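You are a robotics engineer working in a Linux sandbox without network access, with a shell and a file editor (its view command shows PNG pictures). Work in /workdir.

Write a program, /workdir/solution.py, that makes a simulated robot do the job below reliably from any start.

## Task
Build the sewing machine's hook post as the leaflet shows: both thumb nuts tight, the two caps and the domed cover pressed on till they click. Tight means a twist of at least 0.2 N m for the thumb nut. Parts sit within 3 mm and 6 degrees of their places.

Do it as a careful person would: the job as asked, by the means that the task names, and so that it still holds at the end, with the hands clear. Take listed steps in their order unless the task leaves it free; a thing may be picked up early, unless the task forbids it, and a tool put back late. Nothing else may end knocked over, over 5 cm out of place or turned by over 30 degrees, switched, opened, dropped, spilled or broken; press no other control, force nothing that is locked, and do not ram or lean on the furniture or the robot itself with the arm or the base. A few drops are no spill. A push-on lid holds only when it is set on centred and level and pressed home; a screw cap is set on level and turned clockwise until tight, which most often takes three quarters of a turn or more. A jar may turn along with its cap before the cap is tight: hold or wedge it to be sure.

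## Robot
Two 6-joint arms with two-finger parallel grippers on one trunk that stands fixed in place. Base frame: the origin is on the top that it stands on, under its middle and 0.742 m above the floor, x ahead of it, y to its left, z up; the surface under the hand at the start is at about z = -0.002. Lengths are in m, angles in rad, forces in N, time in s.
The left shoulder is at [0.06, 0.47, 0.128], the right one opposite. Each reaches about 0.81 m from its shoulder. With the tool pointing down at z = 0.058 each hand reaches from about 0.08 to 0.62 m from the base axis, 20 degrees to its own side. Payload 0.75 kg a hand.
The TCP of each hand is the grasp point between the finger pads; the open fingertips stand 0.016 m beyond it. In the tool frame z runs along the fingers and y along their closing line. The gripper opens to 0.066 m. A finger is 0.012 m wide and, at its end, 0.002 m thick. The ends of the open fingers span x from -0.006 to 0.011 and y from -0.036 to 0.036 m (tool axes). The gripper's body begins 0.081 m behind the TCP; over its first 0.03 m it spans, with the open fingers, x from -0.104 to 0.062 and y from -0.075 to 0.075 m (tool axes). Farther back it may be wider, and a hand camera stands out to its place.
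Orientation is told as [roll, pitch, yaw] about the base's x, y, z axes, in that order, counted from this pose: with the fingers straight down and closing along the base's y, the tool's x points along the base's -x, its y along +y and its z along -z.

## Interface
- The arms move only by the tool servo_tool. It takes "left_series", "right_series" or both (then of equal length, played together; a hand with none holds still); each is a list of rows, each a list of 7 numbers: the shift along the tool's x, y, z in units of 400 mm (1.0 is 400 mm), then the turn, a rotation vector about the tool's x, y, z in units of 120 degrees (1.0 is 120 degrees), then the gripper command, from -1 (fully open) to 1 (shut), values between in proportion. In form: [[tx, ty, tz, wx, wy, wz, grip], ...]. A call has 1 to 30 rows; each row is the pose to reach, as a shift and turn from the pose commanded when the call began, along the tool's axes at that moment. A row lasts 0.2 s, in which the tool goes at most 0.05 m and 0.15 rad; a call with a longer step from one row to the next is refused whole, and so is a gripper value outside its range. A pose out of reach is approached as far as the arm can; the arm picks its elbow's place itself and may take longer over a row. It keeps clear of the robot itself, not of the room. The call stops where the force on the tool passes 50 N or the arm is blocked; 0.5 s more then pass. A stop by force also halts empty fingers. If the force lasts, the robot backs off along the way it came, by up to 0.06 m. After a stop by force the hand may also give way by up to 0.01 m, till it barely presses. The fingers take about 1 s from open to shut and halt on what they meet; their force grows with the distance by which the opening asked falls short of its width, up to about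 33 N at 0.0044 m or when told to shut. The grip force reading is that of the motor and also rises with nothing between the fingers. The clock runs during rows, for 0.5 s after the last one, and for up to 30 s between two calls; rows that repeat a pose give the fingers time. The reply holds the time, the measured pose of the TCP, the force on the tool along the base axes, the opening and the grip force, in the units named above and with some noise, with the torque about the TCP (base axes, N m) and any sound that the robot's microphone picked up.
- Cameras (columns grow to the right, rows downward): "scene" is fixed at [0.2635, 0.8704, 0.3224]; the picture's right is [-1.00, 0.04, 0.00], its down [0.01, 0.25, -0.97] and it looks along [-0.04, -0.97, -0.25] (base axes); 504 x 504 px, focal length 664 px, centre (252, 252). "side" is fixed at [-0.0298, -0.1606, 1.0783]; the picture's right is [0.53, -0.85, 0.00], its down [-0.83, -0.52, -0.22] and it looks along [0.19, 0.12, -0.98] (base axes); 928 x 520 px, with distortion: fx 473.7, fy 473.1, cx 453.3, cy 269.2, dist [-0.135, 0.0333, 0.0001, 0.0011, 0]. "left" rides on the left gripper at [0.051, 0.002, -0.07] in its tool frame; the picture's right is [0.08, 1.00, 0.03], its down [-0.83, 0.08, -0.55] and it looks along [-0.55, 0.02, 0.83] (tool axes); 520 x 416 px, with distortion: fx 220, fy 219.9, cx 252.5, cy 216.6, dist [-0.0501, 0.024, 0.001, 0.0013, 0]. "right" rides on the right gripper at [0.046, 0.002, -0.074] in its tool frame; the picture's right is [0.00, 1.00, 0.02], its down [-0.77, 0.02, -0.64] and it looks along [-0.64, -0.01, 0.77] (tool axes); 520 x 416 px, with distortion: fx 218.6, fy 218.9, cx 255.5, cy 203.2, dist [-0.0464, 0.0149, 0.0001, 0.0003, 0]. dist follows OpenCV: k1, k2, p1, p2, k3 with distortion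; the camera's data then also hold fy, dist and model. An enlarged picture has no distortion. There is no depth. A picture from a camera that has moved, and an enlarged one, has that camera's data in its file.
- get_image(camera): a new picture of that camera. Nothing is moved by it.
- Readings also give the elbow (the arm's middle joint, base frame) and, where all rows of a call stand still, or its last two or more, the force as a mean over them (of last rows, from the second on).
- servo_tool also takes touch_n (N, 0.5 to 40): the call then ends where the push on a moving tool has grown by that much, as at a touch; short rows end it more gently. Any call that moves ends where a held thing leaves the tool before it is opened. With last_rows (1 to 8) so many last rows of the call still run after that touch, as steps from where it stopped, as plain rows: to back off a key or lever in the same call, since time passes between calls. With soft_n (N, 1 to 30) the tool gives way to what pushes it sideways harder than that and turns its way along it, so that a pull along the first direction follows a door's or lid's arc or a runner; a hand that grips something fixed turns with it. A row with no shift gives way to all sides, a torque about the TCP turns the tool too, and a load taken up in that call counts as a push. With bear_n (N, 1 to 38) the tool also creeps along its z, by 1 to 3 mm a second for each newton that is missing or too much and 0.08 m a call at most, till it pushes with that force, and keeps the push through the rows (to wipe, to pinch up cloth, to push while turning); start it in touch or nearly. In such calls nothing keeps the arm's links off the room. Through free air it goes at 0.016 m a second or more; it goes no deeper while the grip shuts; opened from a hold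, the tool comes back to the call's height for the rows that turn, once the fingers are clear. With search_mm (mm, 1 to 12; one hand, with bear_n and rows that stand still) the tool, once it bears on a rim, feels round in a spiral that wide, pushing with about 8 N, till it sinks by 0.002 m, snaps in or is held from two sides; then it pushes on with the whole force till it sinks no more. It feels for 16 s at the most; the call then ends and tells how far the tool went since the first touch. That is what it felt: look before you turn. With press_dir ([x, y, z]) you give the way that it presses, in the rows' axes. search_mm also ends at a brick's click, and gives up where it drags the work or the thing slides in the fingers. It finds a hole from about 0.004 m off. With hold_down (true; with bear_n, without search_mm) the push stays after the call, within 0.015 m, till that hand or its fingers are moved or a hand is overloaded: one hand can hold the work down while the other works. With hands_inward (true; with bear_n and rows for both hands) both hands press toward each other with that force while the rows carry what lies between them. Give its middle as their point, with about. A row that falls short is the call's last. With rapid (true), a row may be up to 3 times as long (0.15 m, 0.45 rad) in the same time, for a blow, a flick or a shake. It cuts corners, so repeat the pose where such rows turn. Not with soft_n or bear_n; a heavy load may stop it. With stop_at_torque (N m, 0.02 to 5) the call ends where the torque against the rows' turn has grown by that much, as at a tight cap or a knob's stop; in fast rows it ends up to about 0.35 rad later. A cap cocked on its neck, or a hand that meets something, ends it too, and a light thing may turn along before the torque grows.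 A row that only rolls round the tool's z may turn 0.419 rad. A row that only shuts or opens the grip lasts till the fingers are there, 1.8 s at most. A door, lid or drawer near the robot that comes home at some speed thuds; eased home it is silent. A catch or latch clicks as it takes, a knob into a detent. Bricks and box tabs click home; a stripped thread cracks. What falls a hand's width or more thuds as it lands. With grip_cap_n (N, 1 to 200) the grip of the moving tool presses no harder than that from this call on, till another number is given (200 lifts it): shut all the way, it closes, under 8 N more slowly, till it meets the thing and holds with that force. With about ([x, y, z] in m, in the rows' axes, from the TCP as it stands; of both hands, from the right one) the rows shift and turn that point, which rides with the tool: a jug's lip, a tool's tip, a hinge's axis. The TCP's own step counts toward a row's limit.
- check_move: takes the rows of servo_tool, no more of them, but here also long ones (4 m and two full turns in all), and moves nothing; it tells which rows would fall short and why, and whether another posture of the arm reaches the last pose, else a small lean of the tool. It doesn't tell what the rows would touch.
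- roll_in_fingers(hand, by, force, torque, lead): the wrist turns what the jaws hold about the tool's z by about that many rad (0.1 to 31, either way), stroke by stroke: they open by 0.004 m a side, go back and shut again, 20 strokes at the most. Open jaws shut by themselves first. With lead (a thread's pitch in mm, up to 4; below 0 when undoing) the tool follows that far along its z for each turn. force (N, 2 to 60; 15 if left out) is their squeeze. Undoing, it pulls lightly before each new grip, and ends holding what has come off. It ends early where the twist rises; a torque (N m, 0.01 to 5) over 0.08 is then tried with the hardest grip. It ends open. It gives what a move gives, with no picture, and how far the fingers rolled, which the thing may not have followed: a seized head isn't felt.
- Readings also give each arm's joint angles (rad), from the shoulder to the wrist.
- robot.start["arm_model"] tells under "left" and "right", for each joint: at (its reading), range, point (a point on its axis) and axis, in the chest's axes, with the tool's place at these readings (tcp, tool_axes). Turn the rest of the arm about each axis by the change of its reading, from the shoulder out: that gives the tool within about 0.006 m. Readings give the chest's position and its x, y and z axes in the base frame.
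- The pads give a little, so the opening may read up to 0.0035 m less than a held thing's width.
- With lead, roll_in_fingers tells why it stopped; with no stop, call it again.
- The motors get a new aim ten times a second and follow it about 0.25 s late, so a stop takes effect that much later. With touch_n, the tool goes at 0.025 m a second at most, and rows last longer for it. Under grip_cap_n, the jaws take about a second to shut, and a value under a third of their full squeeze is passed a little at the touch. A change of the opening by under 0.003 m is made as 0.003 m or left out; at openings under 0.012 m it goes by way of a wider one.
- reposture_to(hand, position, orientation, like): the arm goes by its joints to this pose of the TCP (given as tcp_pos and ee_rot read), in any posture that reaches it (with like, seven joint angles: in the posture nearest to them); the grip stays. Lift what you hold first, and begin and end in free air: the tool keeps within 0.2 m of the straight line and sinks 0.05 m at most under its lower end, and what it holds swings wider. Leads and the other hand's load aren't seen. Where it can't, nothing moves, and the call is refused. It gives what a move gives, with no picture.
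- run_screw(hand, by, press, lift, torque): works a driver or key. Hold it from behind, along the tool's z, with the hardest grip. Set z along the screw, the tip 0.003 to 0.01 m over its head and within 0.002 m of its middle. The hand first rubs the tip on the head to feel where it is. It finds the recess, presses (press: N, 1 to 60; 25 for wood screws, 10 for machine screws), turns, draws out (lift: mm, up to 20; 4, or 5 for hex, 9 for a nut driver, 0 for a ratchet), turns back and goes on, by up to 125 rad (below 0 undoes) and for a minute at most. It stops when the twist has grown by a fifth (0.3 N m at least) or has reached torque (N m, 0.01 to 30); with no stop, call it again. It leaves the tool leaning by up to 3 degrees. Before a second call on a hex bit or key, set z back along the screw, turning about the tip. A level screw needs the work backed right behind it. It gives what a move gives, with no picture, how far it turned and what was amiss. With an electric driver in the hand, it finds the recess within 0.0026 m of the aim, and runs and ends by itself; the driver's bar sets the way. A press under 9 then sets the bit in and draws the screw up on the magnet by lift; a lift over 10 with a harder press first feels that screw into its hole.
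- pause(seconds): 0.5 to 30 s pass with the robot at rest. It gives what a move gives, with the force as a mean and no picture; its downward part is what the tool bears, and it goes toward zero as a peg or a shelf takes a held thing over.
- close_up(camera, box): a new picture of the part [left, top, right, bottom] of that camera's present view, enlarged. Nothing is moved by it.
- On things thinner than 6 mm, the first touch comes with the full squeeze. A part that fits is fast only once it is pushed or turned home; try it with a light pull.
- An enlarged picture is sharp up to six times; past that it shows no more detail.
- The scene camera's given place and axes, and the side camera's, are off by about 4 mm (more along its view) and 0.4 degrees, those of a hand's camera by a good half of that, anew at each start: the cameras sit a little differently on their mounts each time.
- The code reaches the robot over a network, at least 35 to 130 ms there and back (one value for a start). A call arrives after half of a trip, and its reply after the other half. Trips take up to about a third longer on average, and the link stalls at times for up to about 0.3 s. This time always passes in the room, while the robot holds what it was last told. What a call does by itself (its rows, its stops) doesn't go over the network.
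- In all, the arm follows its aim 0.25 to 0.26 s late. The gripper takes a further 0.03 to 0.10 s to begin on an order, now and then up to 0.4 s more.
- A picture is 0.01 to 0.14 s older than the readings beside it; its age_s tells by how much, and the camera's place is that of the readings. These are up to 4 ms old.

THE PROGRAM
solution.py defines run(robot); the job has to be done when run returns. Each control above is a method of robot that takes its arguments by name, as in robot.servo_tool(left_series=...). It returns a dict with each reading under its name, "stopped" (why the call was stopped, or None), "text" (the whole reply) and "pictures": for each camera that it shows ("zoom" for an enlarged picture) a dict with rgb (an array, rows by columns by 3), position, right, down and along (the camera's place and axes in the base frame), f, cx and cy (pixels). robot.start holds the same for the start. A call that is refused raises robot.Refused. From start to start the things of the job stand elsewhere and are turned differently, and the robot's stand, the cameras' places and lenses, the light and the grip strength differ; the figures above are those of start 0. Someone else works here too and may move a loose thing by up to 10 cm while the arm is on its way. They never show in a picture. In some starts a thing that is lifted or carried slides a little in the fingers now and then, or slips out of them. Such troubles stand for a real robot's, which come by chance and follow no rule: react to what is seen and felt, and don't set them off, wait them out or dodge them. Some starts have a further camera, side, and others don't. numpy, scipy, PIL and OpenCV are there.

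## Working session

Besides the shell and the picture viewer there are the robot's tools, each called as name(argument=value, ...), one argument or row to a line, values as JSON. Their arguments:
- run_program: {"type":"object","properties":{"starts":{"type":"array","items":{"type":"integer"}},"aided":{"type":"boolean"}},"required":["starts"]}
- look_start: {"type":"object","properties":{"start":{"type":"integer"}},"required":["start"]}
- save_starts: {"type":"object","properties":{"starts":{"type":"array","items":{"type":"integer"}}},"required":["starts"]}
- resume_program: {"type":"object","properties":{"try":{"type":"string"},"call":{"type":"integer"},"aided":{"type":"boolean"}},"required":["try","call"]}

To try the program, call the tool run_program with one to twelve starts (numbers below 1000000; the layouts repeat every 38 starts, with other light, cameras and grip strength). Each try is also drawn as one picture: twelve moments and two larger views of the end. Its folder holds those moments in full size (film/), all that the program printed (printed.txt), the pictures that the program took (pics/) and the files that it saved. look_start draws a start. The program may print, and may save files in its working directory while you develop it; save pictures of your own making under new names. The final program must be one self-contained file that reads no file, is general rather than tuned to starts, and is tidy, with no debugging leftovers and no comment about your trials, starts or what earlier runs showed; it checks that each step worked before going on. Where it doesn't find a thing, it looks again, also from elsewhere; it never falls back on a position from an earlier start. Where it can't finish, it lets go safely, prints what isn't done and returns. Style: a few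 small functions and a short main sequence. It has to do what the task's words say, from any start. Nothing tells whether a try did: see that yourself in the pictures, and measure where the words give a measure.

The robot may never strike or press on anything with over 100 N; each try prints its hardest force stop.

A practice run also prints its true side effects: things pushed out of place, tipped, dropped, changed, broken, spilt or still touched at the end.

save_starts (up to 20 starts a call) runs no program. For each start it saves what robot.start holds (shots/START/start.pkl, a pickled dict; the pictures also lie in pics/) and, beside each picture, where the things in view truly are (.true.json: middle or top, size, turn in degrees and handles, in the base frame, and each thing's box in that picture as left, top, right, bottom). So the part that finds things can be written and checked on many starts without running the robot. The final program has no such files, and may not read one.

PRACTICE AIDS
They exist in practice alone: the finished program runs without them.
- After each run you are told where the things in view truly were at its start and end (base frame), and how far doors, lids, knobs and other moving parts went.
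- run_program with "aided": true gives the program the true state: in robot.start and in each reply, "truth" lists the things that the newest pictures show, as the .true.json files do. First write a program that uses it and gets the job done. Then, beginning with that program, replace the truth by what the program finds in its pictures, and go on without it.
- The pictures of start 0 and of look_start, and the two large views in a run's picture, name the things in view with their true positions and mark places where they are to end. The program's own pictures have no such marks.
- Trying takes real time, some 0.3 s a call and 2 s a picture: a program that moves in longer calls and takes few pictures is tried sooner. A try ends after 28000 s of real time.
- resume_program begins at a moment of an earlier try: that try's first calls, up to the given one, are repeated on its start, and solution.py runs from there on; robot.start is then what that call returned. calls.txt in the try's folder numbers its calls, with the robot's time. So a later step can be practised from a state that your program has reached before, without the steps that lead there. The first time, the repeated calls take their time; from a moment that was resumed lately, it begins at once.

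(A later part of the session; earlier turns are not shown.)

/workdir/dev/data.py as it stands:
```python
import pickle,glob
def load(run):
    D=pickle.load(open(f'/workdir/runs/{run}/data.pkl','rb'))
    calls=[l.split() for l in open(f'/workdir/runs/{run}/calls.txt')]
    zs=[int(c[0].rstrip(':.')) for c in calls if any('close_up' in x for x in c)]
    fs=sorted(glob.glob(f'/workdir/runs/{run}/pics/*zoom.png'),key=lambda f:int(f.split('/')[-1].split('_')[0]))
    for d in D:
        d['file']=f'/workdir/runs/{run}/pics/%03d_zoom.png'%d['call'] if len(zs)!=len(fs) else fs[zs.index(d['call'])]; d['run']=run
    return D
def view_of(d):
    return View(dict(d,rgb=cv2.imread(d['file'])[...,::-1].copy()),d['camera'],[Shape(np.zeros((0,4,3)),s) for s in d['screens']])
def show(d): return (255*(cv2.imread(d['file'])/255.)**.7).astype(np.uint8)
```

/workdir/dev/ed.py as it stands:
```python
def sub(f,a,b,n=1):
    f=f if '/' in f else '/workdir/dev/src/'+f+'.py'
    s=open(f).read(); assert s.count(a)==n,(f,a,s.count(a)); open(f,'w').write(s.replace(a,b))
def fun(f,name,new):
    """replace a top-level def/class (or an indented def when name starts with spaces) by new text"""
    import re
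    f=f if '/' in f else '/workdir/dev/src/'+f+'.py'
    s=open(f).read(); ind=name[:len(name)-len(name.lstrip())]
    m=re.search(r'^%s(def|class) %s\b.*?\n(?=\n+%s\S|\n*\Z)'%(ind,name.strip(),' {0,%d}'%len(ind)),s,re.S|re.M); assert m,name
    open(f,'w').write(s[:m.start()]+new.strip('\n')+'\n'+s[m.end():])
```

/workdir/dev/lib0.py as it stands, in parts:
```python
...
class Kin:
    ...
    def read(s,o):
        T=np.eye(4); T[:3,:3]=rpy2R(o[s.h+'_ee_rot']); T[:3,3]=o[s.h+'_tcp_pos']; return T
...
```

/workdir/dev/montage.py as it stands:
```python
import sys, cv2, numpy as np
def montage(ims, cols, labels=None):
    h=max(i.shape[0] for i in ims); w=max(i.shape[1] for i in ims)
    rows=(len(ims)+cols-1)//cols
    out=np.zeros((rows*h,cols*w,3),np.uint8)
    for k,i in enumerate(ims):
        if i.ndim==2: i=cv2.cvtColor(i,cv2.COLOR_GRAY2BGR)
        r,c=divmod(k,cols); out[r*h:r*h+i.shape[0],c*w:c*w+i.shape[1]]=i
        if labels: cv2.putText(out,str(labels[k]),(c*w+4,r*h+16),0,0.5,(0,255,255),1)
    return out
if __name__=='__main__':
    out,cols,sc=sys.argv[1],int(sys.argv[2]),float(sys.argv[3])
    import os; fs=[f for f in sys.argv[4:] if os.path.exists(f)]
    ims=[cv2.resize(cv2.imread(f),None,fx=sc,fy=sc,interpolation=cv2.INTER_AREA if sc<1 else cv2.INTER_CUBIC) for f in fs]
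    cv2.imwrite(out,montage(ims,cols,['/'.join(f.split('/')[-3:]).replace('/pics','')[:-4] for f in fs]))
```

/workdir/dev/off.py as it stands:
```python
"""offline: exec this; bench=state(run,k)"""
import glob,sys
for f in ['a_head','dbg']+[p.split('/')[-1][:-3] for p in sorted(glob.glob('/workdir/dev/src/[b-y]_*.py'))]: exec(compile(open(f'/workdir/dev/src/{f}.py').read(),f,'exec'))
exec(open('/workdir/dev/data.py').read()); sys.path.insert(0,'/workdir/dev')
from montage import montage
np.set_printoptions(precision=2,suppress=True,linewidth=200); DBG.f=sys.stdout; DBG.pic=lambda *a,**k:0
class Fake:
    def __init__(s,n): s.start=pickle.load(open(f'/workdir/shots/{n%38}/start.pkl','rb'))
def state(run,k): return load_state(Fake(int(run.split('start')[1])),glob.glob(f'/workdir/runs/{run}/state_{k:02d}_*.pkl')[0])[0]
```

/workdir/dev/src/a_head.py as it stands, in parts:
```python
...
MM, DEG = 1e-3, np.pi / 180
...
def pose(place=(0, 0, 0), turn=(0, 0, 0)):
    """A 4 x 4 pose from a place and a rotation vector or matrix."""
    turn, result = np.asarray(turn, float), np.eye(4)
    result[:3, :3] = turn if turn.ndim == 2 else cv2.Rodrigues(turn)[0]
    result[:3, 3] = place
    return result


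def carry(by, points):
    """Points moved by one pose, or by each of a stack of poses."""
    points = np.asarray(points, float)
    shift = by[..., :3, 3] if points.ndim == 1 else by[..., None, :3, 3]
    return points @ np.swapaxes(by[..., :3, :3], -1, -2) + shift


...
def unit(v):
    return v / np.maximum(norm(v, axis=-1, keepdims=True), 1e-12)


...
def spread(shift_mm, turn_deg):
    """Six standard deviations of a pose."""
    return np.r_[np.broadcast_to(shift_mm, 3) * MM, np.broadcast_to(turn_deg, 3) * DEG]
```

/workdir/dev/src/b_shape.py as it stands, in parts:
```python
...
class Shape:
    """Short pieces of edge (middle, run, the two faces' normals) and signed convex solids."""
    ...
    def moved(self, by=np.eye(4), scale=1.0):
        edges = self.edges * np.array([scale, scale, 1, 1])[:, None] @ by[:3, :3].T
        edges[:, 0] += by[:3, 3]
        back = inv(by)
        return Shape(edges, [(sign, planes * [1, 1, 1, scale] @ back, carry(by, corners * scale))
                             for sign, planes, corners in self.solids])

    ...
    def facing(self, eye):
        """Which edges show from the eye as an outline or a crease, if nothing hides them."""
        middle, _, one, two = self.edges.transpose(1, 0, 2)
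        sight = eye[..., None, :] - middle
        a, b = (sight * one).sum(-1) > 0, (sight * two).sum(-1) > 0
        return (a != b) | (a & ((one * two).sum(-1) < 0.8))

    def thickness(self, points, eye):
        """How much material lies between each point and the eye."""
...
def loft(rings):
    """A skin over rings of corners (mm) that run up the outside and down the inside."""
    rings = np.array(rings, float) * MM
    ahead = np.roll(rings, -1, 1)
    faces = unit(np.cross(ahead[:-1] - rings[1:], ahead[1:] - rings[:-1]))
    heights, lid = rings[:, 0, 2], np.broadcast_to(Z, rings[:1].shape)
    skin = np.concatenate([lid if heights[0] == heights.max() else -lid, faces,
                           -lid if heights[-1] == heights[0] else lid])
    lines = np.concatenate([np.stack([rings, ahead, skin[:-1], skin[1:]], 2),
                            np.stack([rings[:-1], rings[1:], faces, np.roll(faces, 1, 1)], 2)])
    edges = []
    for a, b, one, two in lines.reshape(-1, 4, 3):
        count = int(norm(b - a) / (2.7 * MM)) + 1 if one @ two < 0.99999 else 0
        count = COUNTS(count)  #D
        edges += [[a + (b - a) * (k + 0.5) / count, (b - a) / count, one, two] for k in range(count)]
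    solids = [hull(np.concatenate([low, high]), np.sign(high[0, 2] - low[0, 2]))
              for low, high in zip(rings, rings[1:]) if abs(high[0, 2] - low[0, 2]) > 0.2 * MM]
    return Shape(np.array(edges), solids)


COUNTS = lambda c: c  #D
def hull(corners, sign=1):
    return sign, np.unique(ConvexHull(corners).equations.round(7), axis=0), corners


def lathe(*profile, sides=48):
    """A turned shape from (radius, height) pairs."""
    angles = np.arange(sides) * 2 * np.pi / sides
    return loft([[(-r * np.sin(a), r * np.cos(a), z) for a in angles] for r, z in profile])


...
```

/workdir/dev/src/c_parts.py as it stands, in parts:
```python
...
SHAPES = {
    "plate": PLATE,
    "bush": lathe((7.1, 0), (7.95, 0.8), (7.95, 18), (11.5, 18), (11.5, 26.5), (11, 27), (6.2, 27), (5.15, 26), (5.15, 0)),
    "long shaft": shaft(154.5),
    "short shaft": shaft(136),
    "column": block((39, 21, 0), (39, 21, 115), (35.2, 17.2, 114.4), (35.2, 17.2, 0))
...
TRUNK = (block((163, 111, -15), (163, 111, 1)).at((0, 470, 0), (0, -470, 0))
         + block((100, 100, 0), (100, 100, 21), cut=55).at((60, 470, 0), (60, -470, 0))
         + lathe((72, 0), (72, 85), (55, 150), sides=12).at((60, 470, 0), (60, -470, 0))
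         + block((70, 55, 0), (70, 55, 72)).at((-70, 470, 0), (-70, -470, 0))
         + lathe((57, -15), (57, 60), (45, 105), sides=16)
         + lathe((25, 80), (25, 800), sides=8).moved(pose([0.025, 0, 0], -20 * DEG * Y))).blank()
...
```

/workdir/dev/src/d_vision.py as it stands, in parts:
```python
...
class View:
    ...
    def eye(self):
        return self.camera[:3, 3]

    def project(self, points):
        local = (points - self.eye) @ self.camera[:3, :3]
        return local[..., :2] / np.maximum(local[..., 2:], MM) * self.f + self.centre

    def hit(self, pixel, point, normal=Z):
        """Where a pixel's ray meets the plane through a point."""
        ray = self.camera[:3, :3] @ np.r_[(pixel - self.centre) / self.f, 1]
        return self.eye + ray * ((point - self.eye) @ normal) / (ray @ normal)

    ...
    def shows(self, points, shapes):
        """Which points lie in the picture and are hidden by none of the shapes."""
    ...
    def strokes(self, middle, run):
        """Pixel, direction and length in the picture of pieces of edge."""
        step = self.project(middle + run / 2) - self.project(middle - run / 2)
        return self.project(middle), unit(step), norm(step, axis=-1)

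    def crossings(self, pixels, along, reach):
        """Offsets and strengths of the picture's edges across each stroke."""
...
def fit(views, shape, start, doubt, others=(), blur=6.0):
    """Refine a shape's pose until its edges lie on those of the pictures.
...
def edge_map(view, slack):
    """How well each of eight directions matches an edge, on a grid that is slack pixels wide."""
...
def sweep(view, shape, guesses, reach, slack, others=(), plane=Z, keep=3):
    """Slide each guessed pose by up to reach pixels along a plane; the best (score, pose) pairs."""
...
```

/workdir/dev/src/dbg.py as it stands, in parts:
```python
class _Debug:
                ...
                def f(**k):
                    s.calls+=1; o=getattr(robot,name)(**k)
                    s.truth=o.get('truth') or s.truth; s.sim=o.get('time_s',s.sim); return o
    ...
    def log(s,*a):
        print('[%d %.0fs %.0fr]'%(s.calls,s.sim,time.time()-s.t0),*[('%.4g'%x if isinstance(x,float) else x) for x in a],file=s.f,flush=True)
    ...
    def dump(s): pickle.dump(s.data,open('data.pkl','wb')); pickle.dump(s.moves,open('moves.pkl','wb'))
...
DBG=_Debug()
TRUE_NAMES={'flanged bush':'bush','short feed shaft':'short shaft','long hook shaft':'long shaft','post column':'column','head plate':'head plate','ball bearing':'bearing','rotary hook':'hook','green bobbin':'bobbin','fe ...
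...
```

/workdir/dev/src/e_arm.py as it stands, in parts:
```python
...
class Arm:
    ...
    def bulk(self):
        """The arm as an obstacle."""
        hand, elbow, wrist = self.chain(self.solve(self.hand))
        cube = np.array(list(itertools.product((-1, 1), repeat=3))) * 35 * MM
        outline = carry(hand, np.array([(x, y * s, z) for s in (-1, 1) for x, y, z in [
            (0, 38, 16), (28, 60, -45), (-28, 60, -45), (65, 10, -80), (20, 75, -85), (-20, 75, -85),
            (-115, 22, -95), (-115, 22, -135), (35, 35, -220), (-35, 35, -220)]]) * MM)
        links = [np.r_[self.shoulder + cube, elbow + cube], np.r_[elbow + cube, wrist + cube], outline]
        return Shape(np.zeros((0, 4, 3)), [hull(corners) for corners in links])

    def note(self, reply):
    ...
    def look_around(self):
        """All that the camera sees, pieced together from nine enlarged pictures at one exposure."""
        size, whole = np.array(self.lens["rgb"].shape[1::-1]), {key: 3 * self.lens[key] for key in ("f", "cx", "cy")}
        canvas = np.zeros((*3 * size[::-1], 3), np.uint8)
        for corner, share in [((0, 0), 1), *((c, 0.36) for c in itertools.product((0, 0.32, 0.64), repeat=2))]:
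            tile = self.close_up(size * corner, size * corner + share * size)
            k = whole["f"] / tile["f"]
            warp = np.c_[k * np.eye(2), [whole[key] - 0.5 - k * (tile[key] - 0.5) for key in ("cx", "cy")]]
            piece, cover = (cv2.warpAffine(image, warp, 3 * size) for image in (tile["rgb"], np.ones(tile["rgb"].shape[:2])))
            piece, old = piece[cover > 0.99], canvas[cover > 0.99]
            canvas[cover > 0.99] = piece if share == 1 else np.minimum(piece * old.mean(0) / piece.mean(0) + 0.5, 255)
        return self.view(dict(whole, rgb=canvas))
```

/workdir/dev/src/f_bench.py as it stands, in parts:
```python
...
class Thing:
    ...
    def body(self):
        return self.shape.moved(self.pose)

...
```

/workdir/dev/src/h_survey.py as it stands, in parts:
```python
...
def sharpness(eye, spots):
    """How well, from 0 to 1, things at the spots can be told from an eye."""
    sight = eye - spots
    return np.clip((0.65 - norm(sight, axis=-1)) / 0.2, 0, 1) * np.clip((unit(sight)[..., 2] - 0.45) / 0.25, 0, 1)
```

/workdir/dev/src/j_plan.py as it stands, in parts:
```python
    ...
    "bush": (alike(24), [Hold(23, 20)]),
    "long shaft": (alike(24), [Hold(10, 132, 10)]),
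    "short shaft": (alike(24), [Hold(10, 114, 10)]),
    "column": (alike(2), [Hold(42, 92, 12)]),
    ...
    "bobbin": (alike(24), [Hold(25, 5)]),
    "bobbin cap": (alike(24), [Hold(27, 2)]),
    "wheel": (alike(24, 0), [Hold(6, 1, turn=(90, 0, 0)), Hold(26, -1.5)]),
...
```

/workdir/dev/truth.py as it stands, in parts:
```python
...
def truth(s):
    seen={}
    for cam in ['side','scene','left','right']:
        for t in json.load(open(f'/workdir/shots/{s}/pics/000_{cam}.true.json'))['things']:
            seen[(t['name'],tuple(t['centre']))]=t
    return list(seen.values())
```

View /tmp/m.jpg

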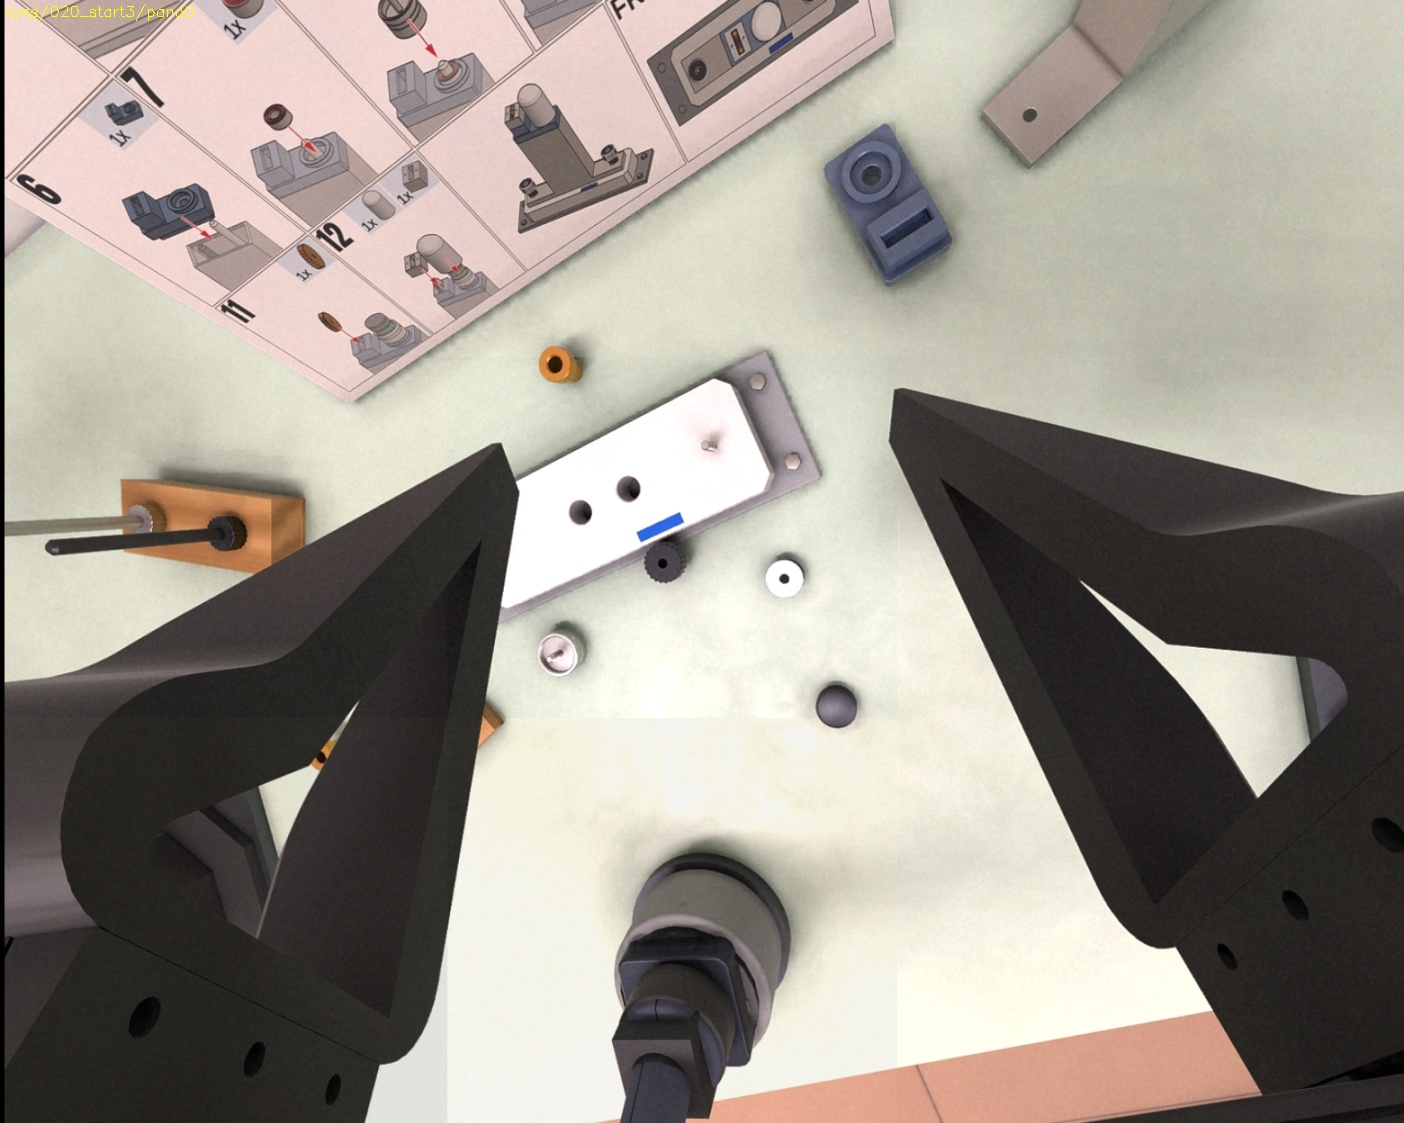

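```bash
cd /workdir; cat >> dev/src/h_survey.py <<'E'
def find_leaflet(bench, views):
    """The leaflet's bulk: its front and sides are the outermost long edges behind the plate."""
    def outermost(starts, run):
        points = carry(bench.origin, starts[:, None] + np.linspace(0, 1, 40)[:, None] * run).reshape(-1, 3)
        scores = np.zeros(len(starts))
        for view in views:
            seen, strength = view.shows(points, [TRUNK]), np.zeros(len(points))
            if seen.any():
                pixels, along, _ = view.strokes(points[seen], bench.origin[:3, :3] @ run / 40)
                strength[seen] = view.crossings(pixels, along, 3)[1].max(1)
            scores = np.maximum(scores, strength.reshape(-1, 40).sum(1) / (seen.reshape(-1, 40).sum(1) + 10))
        return starts[(scores > 0.5).argmax()]

    front = outermost(np.linspace([-0.14, 0.135, 0], [-0.14, 0.21, 0], 38), 0.28 * X)[1]
    slope = np.array([0, 0.205, 0.283])
    ends = [outermost(np.linspace([0.28 * s, front, 0], [0.14 * s, front, 0], 70), 0.6 * slope) for s in (-1, 1)]
    DBG.log('leaflet', front, ends[0][0], ends[1][0])  #D
    return bulk_of(carry(bench.origin, [end + step for end in ends for step in (-0.01 * Z, slope, slope * Y)]))


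def rests(bench, name, fallen=False):
    """The poses, over the origin, in which a thing can be found."""
    shape, result = bench.shape(name), []
    for tilt, lift in [FOUND.get(name, ((0, 0, 0), 0))] + [(tilt, 0) for tilt in FALLEN.get(name, []) if fallen]:
        rest = pose(turn=np.array(tilt) * DEG)
        corners = carry(rest, shape.corners)
        rest[2, 3] = bench.level + lift * MM * bench.scale - corners[:, 2].min()
        count = 1 if name in ROUND and abs(rest[2, 2]) > 0.99 else int(12 + 260 * np.ptp(corners[:, :2], axis=0).max())
        result += [pose(turn=Z * 2 * np.pi * k / count) @ rest for k in range(count)]
    return result


FOUND = {"long shaft": ((0, 0, 0), 6), "short shaft": ((0, 0, 0), 6), "dome": ((0, 90, 0), 0), "wheel": ((0, 90, 0), 6.3)}
FALLEN = {}
ROUND = ["bush", "long shaft", "short shaft", "nut", "bearing", "hook", "bobbin", "bobbin cap", "wheel", "dome"]


def busy_pixels(bench, view):
    """Pixels, on a coarse grid, with edges where the table should be bare."""
    strength = cv2.dilate(edge_map(view, 3).max(0), np.ones((5, 5)))
    pixels = np.argwhere(strength[2::5, 2::5] > 0.6)[:, ::-1] * 15 + 7
    rays = np.c_[(pixels - view.centre) / view.f, np.ones(len(pixels))] @ view.camera[:3, :3].T
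    points = view.eye + rays * (bench.level + 5 * MM - view.eye[2]) / np.minimum(rays[:, 2:], -0.01)
    x, y, _ = carry(inv(bench.origin), points).T
    bare = (abs(x) < 0.62) & (abs(y + 0.02) < 0.39) & (sharpness(view.eye, points) > 0)
    for shift in np.array([X, -X, Y, -Y]) * 6 * MM:
        bare[bare] = view.shows(points[bare] + shift, [bench.leaflet, TRUNK, *(t.body for t in bench.built + bench.loose)])
    return pixels[bare]


def fit_on_table(view, shape, guess, others=(), blur=4):
    upright = pose(turn=guess[:3, :3])
    match = fit([view], shape.moved(upright), pose(guess[:3, 3]), spread([5, 5, 2], [0.5, 0.5, 5]), others, blur)
    match.pose = match.pose @ upright
    return match


def candidates(bench, view, name, pixels, fallen):
    """The best few matches of one kind of thing around the pixels."""
    shape, guesses, matches = bench.shape(name), [], []
    slack = 5 if np.ptp(shape.corners, axis=0)[:2].max() > 0.1 else 3
    cells = (np.unique(pixels // (30 * slack), axis=0) + 0.5) * 30 * slack
    for rest in rests(bench, name, fallen):
        middle = carry(rest, shape.edges[:, 0].mean(0))
        guesses += [pose(view.hit(cell, middle) - middle) @ rest for cell in cells]
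    for _, guess in sweep(view, shape, guesses, 19 * slack, slack, keep=30):
        if len(matches) < 10 and sum(norm((guess - m.pose)[:3, 3]) < 15 * MM for m in matches) < 2:
            matches.append(fit_on_table(view, shape, guess, blur=1.5 * slack))
    return matches


def tint(view, body):
    """How much lighter and how much redder (logarithms) a body looks than what is around it."""
    outline = cv2.convexHull(view.project(body.corners).astype(np.float32))[:, 0]
    inner = view.project(np.concatenate([0.8 * c + 0.2 * c.mean(0) for sign, _, c in body.solids if sign > 0]))
    outer = outline + 14 * unit(outline - outline.mean(0))
    own, around = (np.median(cv2.remap(view.tone, p[None].astype(np.float32), None, cv2.INTER_LINEAR,
                                       borderMode=cv2.BORDER_REPLICATE)[0], axis=0) for p in (inner, outer))
    ratio = np.log((own + 5) / (around + 5))
    return ratio.mean(), ratio[0] - ratio[2]


E
cat > /tmp/e.py <<'E'
exec(open('/workdir/dev/ed.py').read())
sub('b_shape','COUNTS = lambda c: c  #D\n','')
sub('b_shape','        count = COUNTS(count)  #D\n','')
sub('b_shape','def lathe(','''def bulk_of(*clouds):
    """A shape without edges that wraps each cloud of corners."""
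    return Shape(np.zeros((0, 4, 3)), [hull(corners) for corners in clouds])


def lathe(''')
sub('e_arm','''        links = [np.r_[self.shoulder + cube, elbow + cube], np.r_[elbow + cube, wrist + cube], outline]
        return Shape(np.zeros((0, 4, 3)), [hull(corners) for corners in links])
''','''        return bulk_of(np.r_[self.shoulder + cube, elbow + cube], np.r_[elbow + cube, wrist + cube], outline)
''')
sub('e_arm','piece if share == 1 else','0.8 * piece if share == 1 else')
E
python3 /tmp/e.py
cat > dev/t_det.py <<'E'
exec(open('/workdir/dev/off.py').read())
def panos(run):
    for d in pickle.load(open(f'/workdir/runs/{run}/data.pkl','rb')):
        if d['tag']=='pano':
            d['file']=f'/workdir/runs/{run}/pano{d["i"]}.png'; d['screens']=d['screens']+[d['arms']]; yield view_of(d)
def truths(run): return [(TRUE_NAMES[t['name']],np.array(t['centre']),t['yaw']) for t in pickle.load(open(f'/workdir/runs/{run}/truth.pkl','rb')) if t['name'] in TRUE_NAMES]
if __name__=='__main__':
  for n in sys.argv[1:]:
    run=f'020_start{n}'; b=state(run,0); V=list(panos(run)); T=truths(run); R=[]
    b.leaflet=find_leaflet(b,V)
    for i,v in enumerate(V):
        t0=time.time(); px=busy_pixels(b,v)
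        for name in list(SHAPES)[1:]:
            for m in candidates(b,v,name,px,False):
                th=Thing(name,b.shape(name),m.pose); body=th.body; f=body.facing(v.eye); f[f]=body.thickness(body.edges[f,0],v.eye)<.5*MM
                share=v.shows(body.edges[f,0],[b.leaflet,TRUNK,b.built[0].body]).mean()
                near=min(T,key=lambda t:norm(t[1]-th.middle)); own=min([norm(t[1]-th.middle) for t in T if t[0]==name],default=9)
                R.append(dict(run=run,i=i,name=name,pose=m.pose,q=m.quality,L=m.length,share=share,tint=tint(v,body),near=near[0],d=norm(near[1]-th.middle),own=own,sharp=sharpness(v.eye,th.middle)))
        print(run,i,len(px),'%.1fs'%(time.time()-t0),end='; ',flush=True); v.maps={}
    pickle.dump(R,open(f'/workdir/tmp/det{n}.pkl','wb')); print()
E
mkdir -p tmp; export OMP_NUM_THREADS=1 OPENBLAS_NUM_THREADS=1; (python3 dev/t_det.py 1 2 3 5 > /tmp/a.txt 2>&1 & python3 dev/t_det.py 7 15 27 > /tmp/b.txt 2>&1; wait); cat /tmp/a.txt /tmp/b.txt
```

```text
[46 0s 1r] leaflet 0.1735 -0.28 0.2475
020_start1 0 882 11.4s; 020_start1 1 707 8.3s; 020_start1 2 665 8.9s; 020_start1 3 448 5.7s; 020_start1 4 262 5.7s; 020_start1 5 478 5.8s; 
[44 0s 47r] leaflet 0.1512 -0.1846 0.2394
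020_start2 0 608 10.4s; 020_start2 1 530 8.2s; 020_start2 2 512 7.4s; 020_start2 3 491 7.8s; 020_start2 4 676 9.1s; 020_start2 5 358 6.5s; 
[44 0s 97r] leaflet 0.1411 -0.1704 0.2638
020_start3 0 584 8.3s; 020_start3 1 533 7.2s; 020_start3 2 683 10.3s; 020_start3 3 550 6.4s; 020_start3 4 291 5.9s; 020_start3 5 484 7.1s; 
[45 0s 142r] leaflet 0.1796 -0.2151 0.2171
020_start5 0 658 9.3s; 020_start5 1 524 7.6s; 020_start5 2 357 6.1s; 020_start5 3 830 10.1s; 020_start5 4 725 9.2s; 020_start5 5 686 8.7s; 
[46 0s 1r] leaflet 0.1614 -0.2597 0.1745
020_start7 0 640 8.6s; 020_start7 1 661 9.2s; 020_start7 2 336 5.1s; 020_start7 3 259 6.9s; 020_start7 4 771 10.0s; 020_start7 5 695 9.9s; 
[45 0s 51r] leaflet 0.1735 -0.2232 0.209
020_start15 0 744 9.5s; 020_start15 1 909 11.0s; 020_start15 2 377 6.8s; 020_start15 3 701 9.5s; 020_start15 4 237 3.8s; 020_start15 5 768 9.3s; 
[43 0s 101r] leaflet 0.1755 -0.2191 0.28
020_start27 0 649 10.3s; 020_start27 1 655 9.7s; 020_start27 2 414 7.2s; 020_start27 3 597 6.6s; 020_start27 4 474 6.5s; 020_start27 5 189 4.4s; 
```

```bash
cd /workdir && wc -l dev/src/*.py dev/*.py && cat dev/src/a_head.py dev/src/b_shape.py
```

```text
    74 dev/src/a_head.py
   126 dev/src/b_shape.py
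    62 dev/src/c_parts.py
   173 dev/src/d_vision.py
    58 dev/src/dbg.py
   207 dev/src/e_arm.py
   225 dev/src/f_bench.py
   108 dev/src/h_survey.py
   132 dev/src/j_plan.py
   115 dev/src/k_work.py
     8 dev/build.py
    12 dev/data.py
    56 dev/dims.py
    10 dev/ed.py
    51 dev/lib0.py
    25 dev/m_build.py
    19 dev/m_collect.py
    14 dev/m_fric.py
    19 dev/m_nut.py
    19 dev/m_survey.py
    15 dev/montage.py
     9 dev/off.py
    23 dev/parts_m.py
     7 dev/plot.py
    17 dev/stitch.py
    20 dev/t_base.py
    32 dev/t_cal.py
    29 dev/t_cal2.py
    38 dev/t_cal3.py
    20 dev/t_det.py
    34 dev/t_dims.py
    21 dev/t_fing.py
    17 dev/t_grip.py
    12 dev/t_top.py
     7 dev/truth.py
  1814 total
"""Builds the sewing machine's hook post with two arms and their hand cameras."""
import itertools
from dataclasses import dataclass
import pickle, time, traceback  #D

import cv2
import numpy as np
from numpy.linalg import inv, norm
from scipy.optimize import least_squares
from scipy.spatial import ConvexHull
from scipy.spatial.transform import Rotation

MM, DEG = 1e-3, np.pi / 180
X, Y, Z = np.eye(3)
DOWN = np.diag([-1.0, 1, -1])


class Trouble(Exception):
    """A step did not work out."""


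# ---------------------------------------------------------------- poses

def pose(place=(0, 0, 0), turn=(0, 0, 0)):
    """A 4 x 4 pose from a place and a rotation vector or matrix."""
    turn, result = np.asarray(turn, float), np.eye(4)
    result[:3, :3] = turn if turn.ndim == 2 else cv2.Rodrigues(turn)[0]
    result[:3, 3] = place
    return result


def carry(by, points):
    """Points moved by one pose, or by each of a stack of poses."""
    points = np.asarray(points, float)
    shift = by[..., :3, 3] if points.ndim == 1 else by[..., None, :3, 3]
    return points @ np.swapaxes(by[..., :3, :3], -1, -2) + shift


def gap(a, b):
    """The shift and the rotation vector that lead from pose b to pose a."""
    return np.r_[a[:3, 3] - b[:3, 3], Rotation.from_matrix(a[:3, :3] @ b[:3, :3].T).as_rotvec()]


def nudge(start, step):
    """A pose shifted and turned about its own origin; the reverse of gap."""
    return pose(start[:3, 3] + step[:3], pose(turn=step[3:])[:3, :3] @ start[:3, :3])


def raised(start, height):
    return pose(Z * height) @ start


def between(a, b, pace):
    """Poses that lead straight from a to b, a row apart."""
    step = gap(b, a)
    count = int(max(norm(step[:3]) / pace, norm(step[3:]) / 0.14)) + 1
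    return [nudge(a, step * (k + 1) / count) for k in range(count)]


def unit(v):
    return v / np.maximum(norm(v, axis=-1, keepdims=True), 1e-12)


def swing(a, b):
    """The shortest rotation vector that takes direction a to direction b."""
    axis = np.cross(a, b)
    return unit(axis) * np.arctan2(norm(axis), a @ b)


def spread(shift_mm, turn_deg):
    """Six standard deviations of a pose."""
    return np.r_[np.broadcast_to(shift_mm, 3) * MM, np.broadcast_to(turn_deg, 3) * DEG]


# ---------------------------------------------------------------- shapes

class Shape:
    """Short pieces of edge (middle, run, the two faces' normals) and signed convex solids."""

    def __init__(self, edges, solids):
        self.edges, self.solids = edges, solids

    def __add__(self, other):
        return Shape(np.concatenate([self.edges, other.edges]), self.solids + other.solids)

    def moved(self, by=np.eye(4), scale=1.0):
        edges = self.edges * np.array([scale, scale, 1, 1])[:, None] @ by[:3, :3].T
        edges[:, 0] += by[:3, 3]
        back = inv(by)
        return Shape(edges, [(sign, planes * [1, 1, 1, scale] @ back, carry(by, corners * scale))
                             for sign, planes, corners in self.solids])

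    def at(self, *places):
        copies = [self.moved(pose(np.array(p) * MM)) for p in places]
        return sum(copies[1:], copies[0])

    def blank(self):
        """The same bulk with no edges to look for."""
        return Shape(self.edges[:0], self.solids)

    @property
    def corners(self):
        return np.concatenate([corners for _, _, corners in self.solids])

    def balls(self):
        """Small balls spread over the edges."""
        points = self.edges[:, 0]
        first = np.unique(np.floor(points / (10 * MM)), axis=0, return_index=True)[1]
        return np.c_[points[first], np.full(len(first), MM)]

    def distance(self, points, far):
        """At least how far each point is from the shape, up to far."""
        result, corners = np.full(len(points), far), self.corners
        near = np.flatnonzero(((points > corners.min(0) - far) & (points < corners.max(0) + far)).all(1))
        for sign, planes, corners in self.solids:
            if sign > 0 and len(near):
                middle = corners.mean(0)
                to_ball = norm(points[near] - middle, axis=1) - norm(corners - middle, axis=1).max()
                to_faces = (planes[:, :3] @ points[near].T + planes[:, 3:]).max(0)
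                result[near] = np.minimum(result[near], np.maximum(to_ball, to_faces))
        return result

    def facing(self, eye):
        """Which edges show from the eye as an outline or a crease, if nothing hides them."""
        middle, _, one, two = self.edges.transpose(1, 0, 2)
        sight = eye[..., None, :] - middle
        a, b = (sight * one).sum(-1) > 0, (sight * two).sum(-1) > 0
        return (a != b) | (a & ((one * two).sum(-1) < 0.8))

    def thickness(self, points, eye):
        """How much material lies between each point and the eye."""
        total, length = np.zeros(len(points)), norm(eye - points, axis=1)
        rays = (points - eye) / length[:, None]
        for sign, planes, corners in self.solids:
            middle = corners.mean(0)
            reach = ((middle - eye) ** 2).sum() - ((corners - middle) ** 2).sum(1).max()
            near = np.flatnonzero((rays @ (middle - eye)) ** 2 > reach)
            rate = rays[near] @ planes[:, :3].T + 1e-12
            meet = -(planes[:, :3] @ eye + planes[:, 3]) / rate
            enter = np.where(rate < 0, meet, 0).max(1, initial=0)
            leave = np.minimum(np.where(rate > 0, meet, 9).min(1), length[near])
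            total[near] += sign * np.maximum(leave - enter, 0)
        return total


def loft(rings):
    """A skin over rings of corners (mm) that run up the outside and down the inside."""
    rings = np.array(rings, float) * MM
    ahead = np.roll(rings, -1, 1)
    faces = unit(np.cross(ahead[:-1] - rings[1:], ahead[1:] - rings[:-1]))
    heights, lid = rings[:, 0, 2], np.broadcast_to(Z, rings[:1].shape)
    skin = np.concatenate([lid if heights[0] == heights.max() else -lid, faces,
                           -lid if heights[-1] == heights[0] else lid])
    lines = np.concatenate([np.stack([rings, ahead, skin[:-1], skin[1:]], 2),
                            np.stack([rings[:-1], rings[1:], faces, np.roll(faces, 1, 1)], 2)])
    edges = []
    for a, b, one, two in lines.reshape(-1, 4, 3):
        count = int(norm(b - a) / (2.7 * MM)) + 1 if one @ two < 0.99999 else 0
        edges += [[a + (b - a) * (k + 0.5) / count, (b - a) / count, one, two] for k in range(count)]
    solids = [hull(np.concatenate([low, high]), np.sign(high[0, 2] - low[0, 2]))
              for low, high in zip(rings, rings[1:]) if abs(high[0, 2] - low[0, 2]) > 0.2 * MM]
    return Shape(np.array(edges), solids)


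def hull(corners, sign=1):
    return sign, np.unique(ConvexHull(corners).equations.round(7), axis=0), corners


def bulk_of(*clouds):
    """A shape without edges that wraps each cloud of corners."""
    return Shape(np.zeros((0, 4, 3)), [hull(corners) for corners in clouds])


def lathe(*profile, sides=48):
    """A turned shape from (radius, height) pairs."""
    angles = np.arange(sides) * 2 * np.pi / sides
    return loft([[(-r * np.sin(a), r * np.cos(a), z) for a in angles] for r, z in profile])


def block(*levels, cut=0.0):
    """A box-like shape from (half length, half width, height) levels, its corners cut."""
    def ring(x, y, z):
        half = [(x, cut - y), (x, y - cut), (x - cut, y), (cut - x, y)] if cut else [(x, -y), (x, y)]
        return [(s * u, s * v, z) for s in (1, -1) for u, v in half]
    return loft([ring(*level) for level in levels])


def mark(flat):
    """A painted outline on an upward face."""
    flat.edges[:, 2:] = 0.8 * Z
    return flat


def seam(radius, height):
    """A line around a turned part."""
    ring = lathe((radius, height))
    ring.edges[:, 2:] = 0.8 * unit(ring.edges[:, :1] * [1, 1, 0])
    return ring
```

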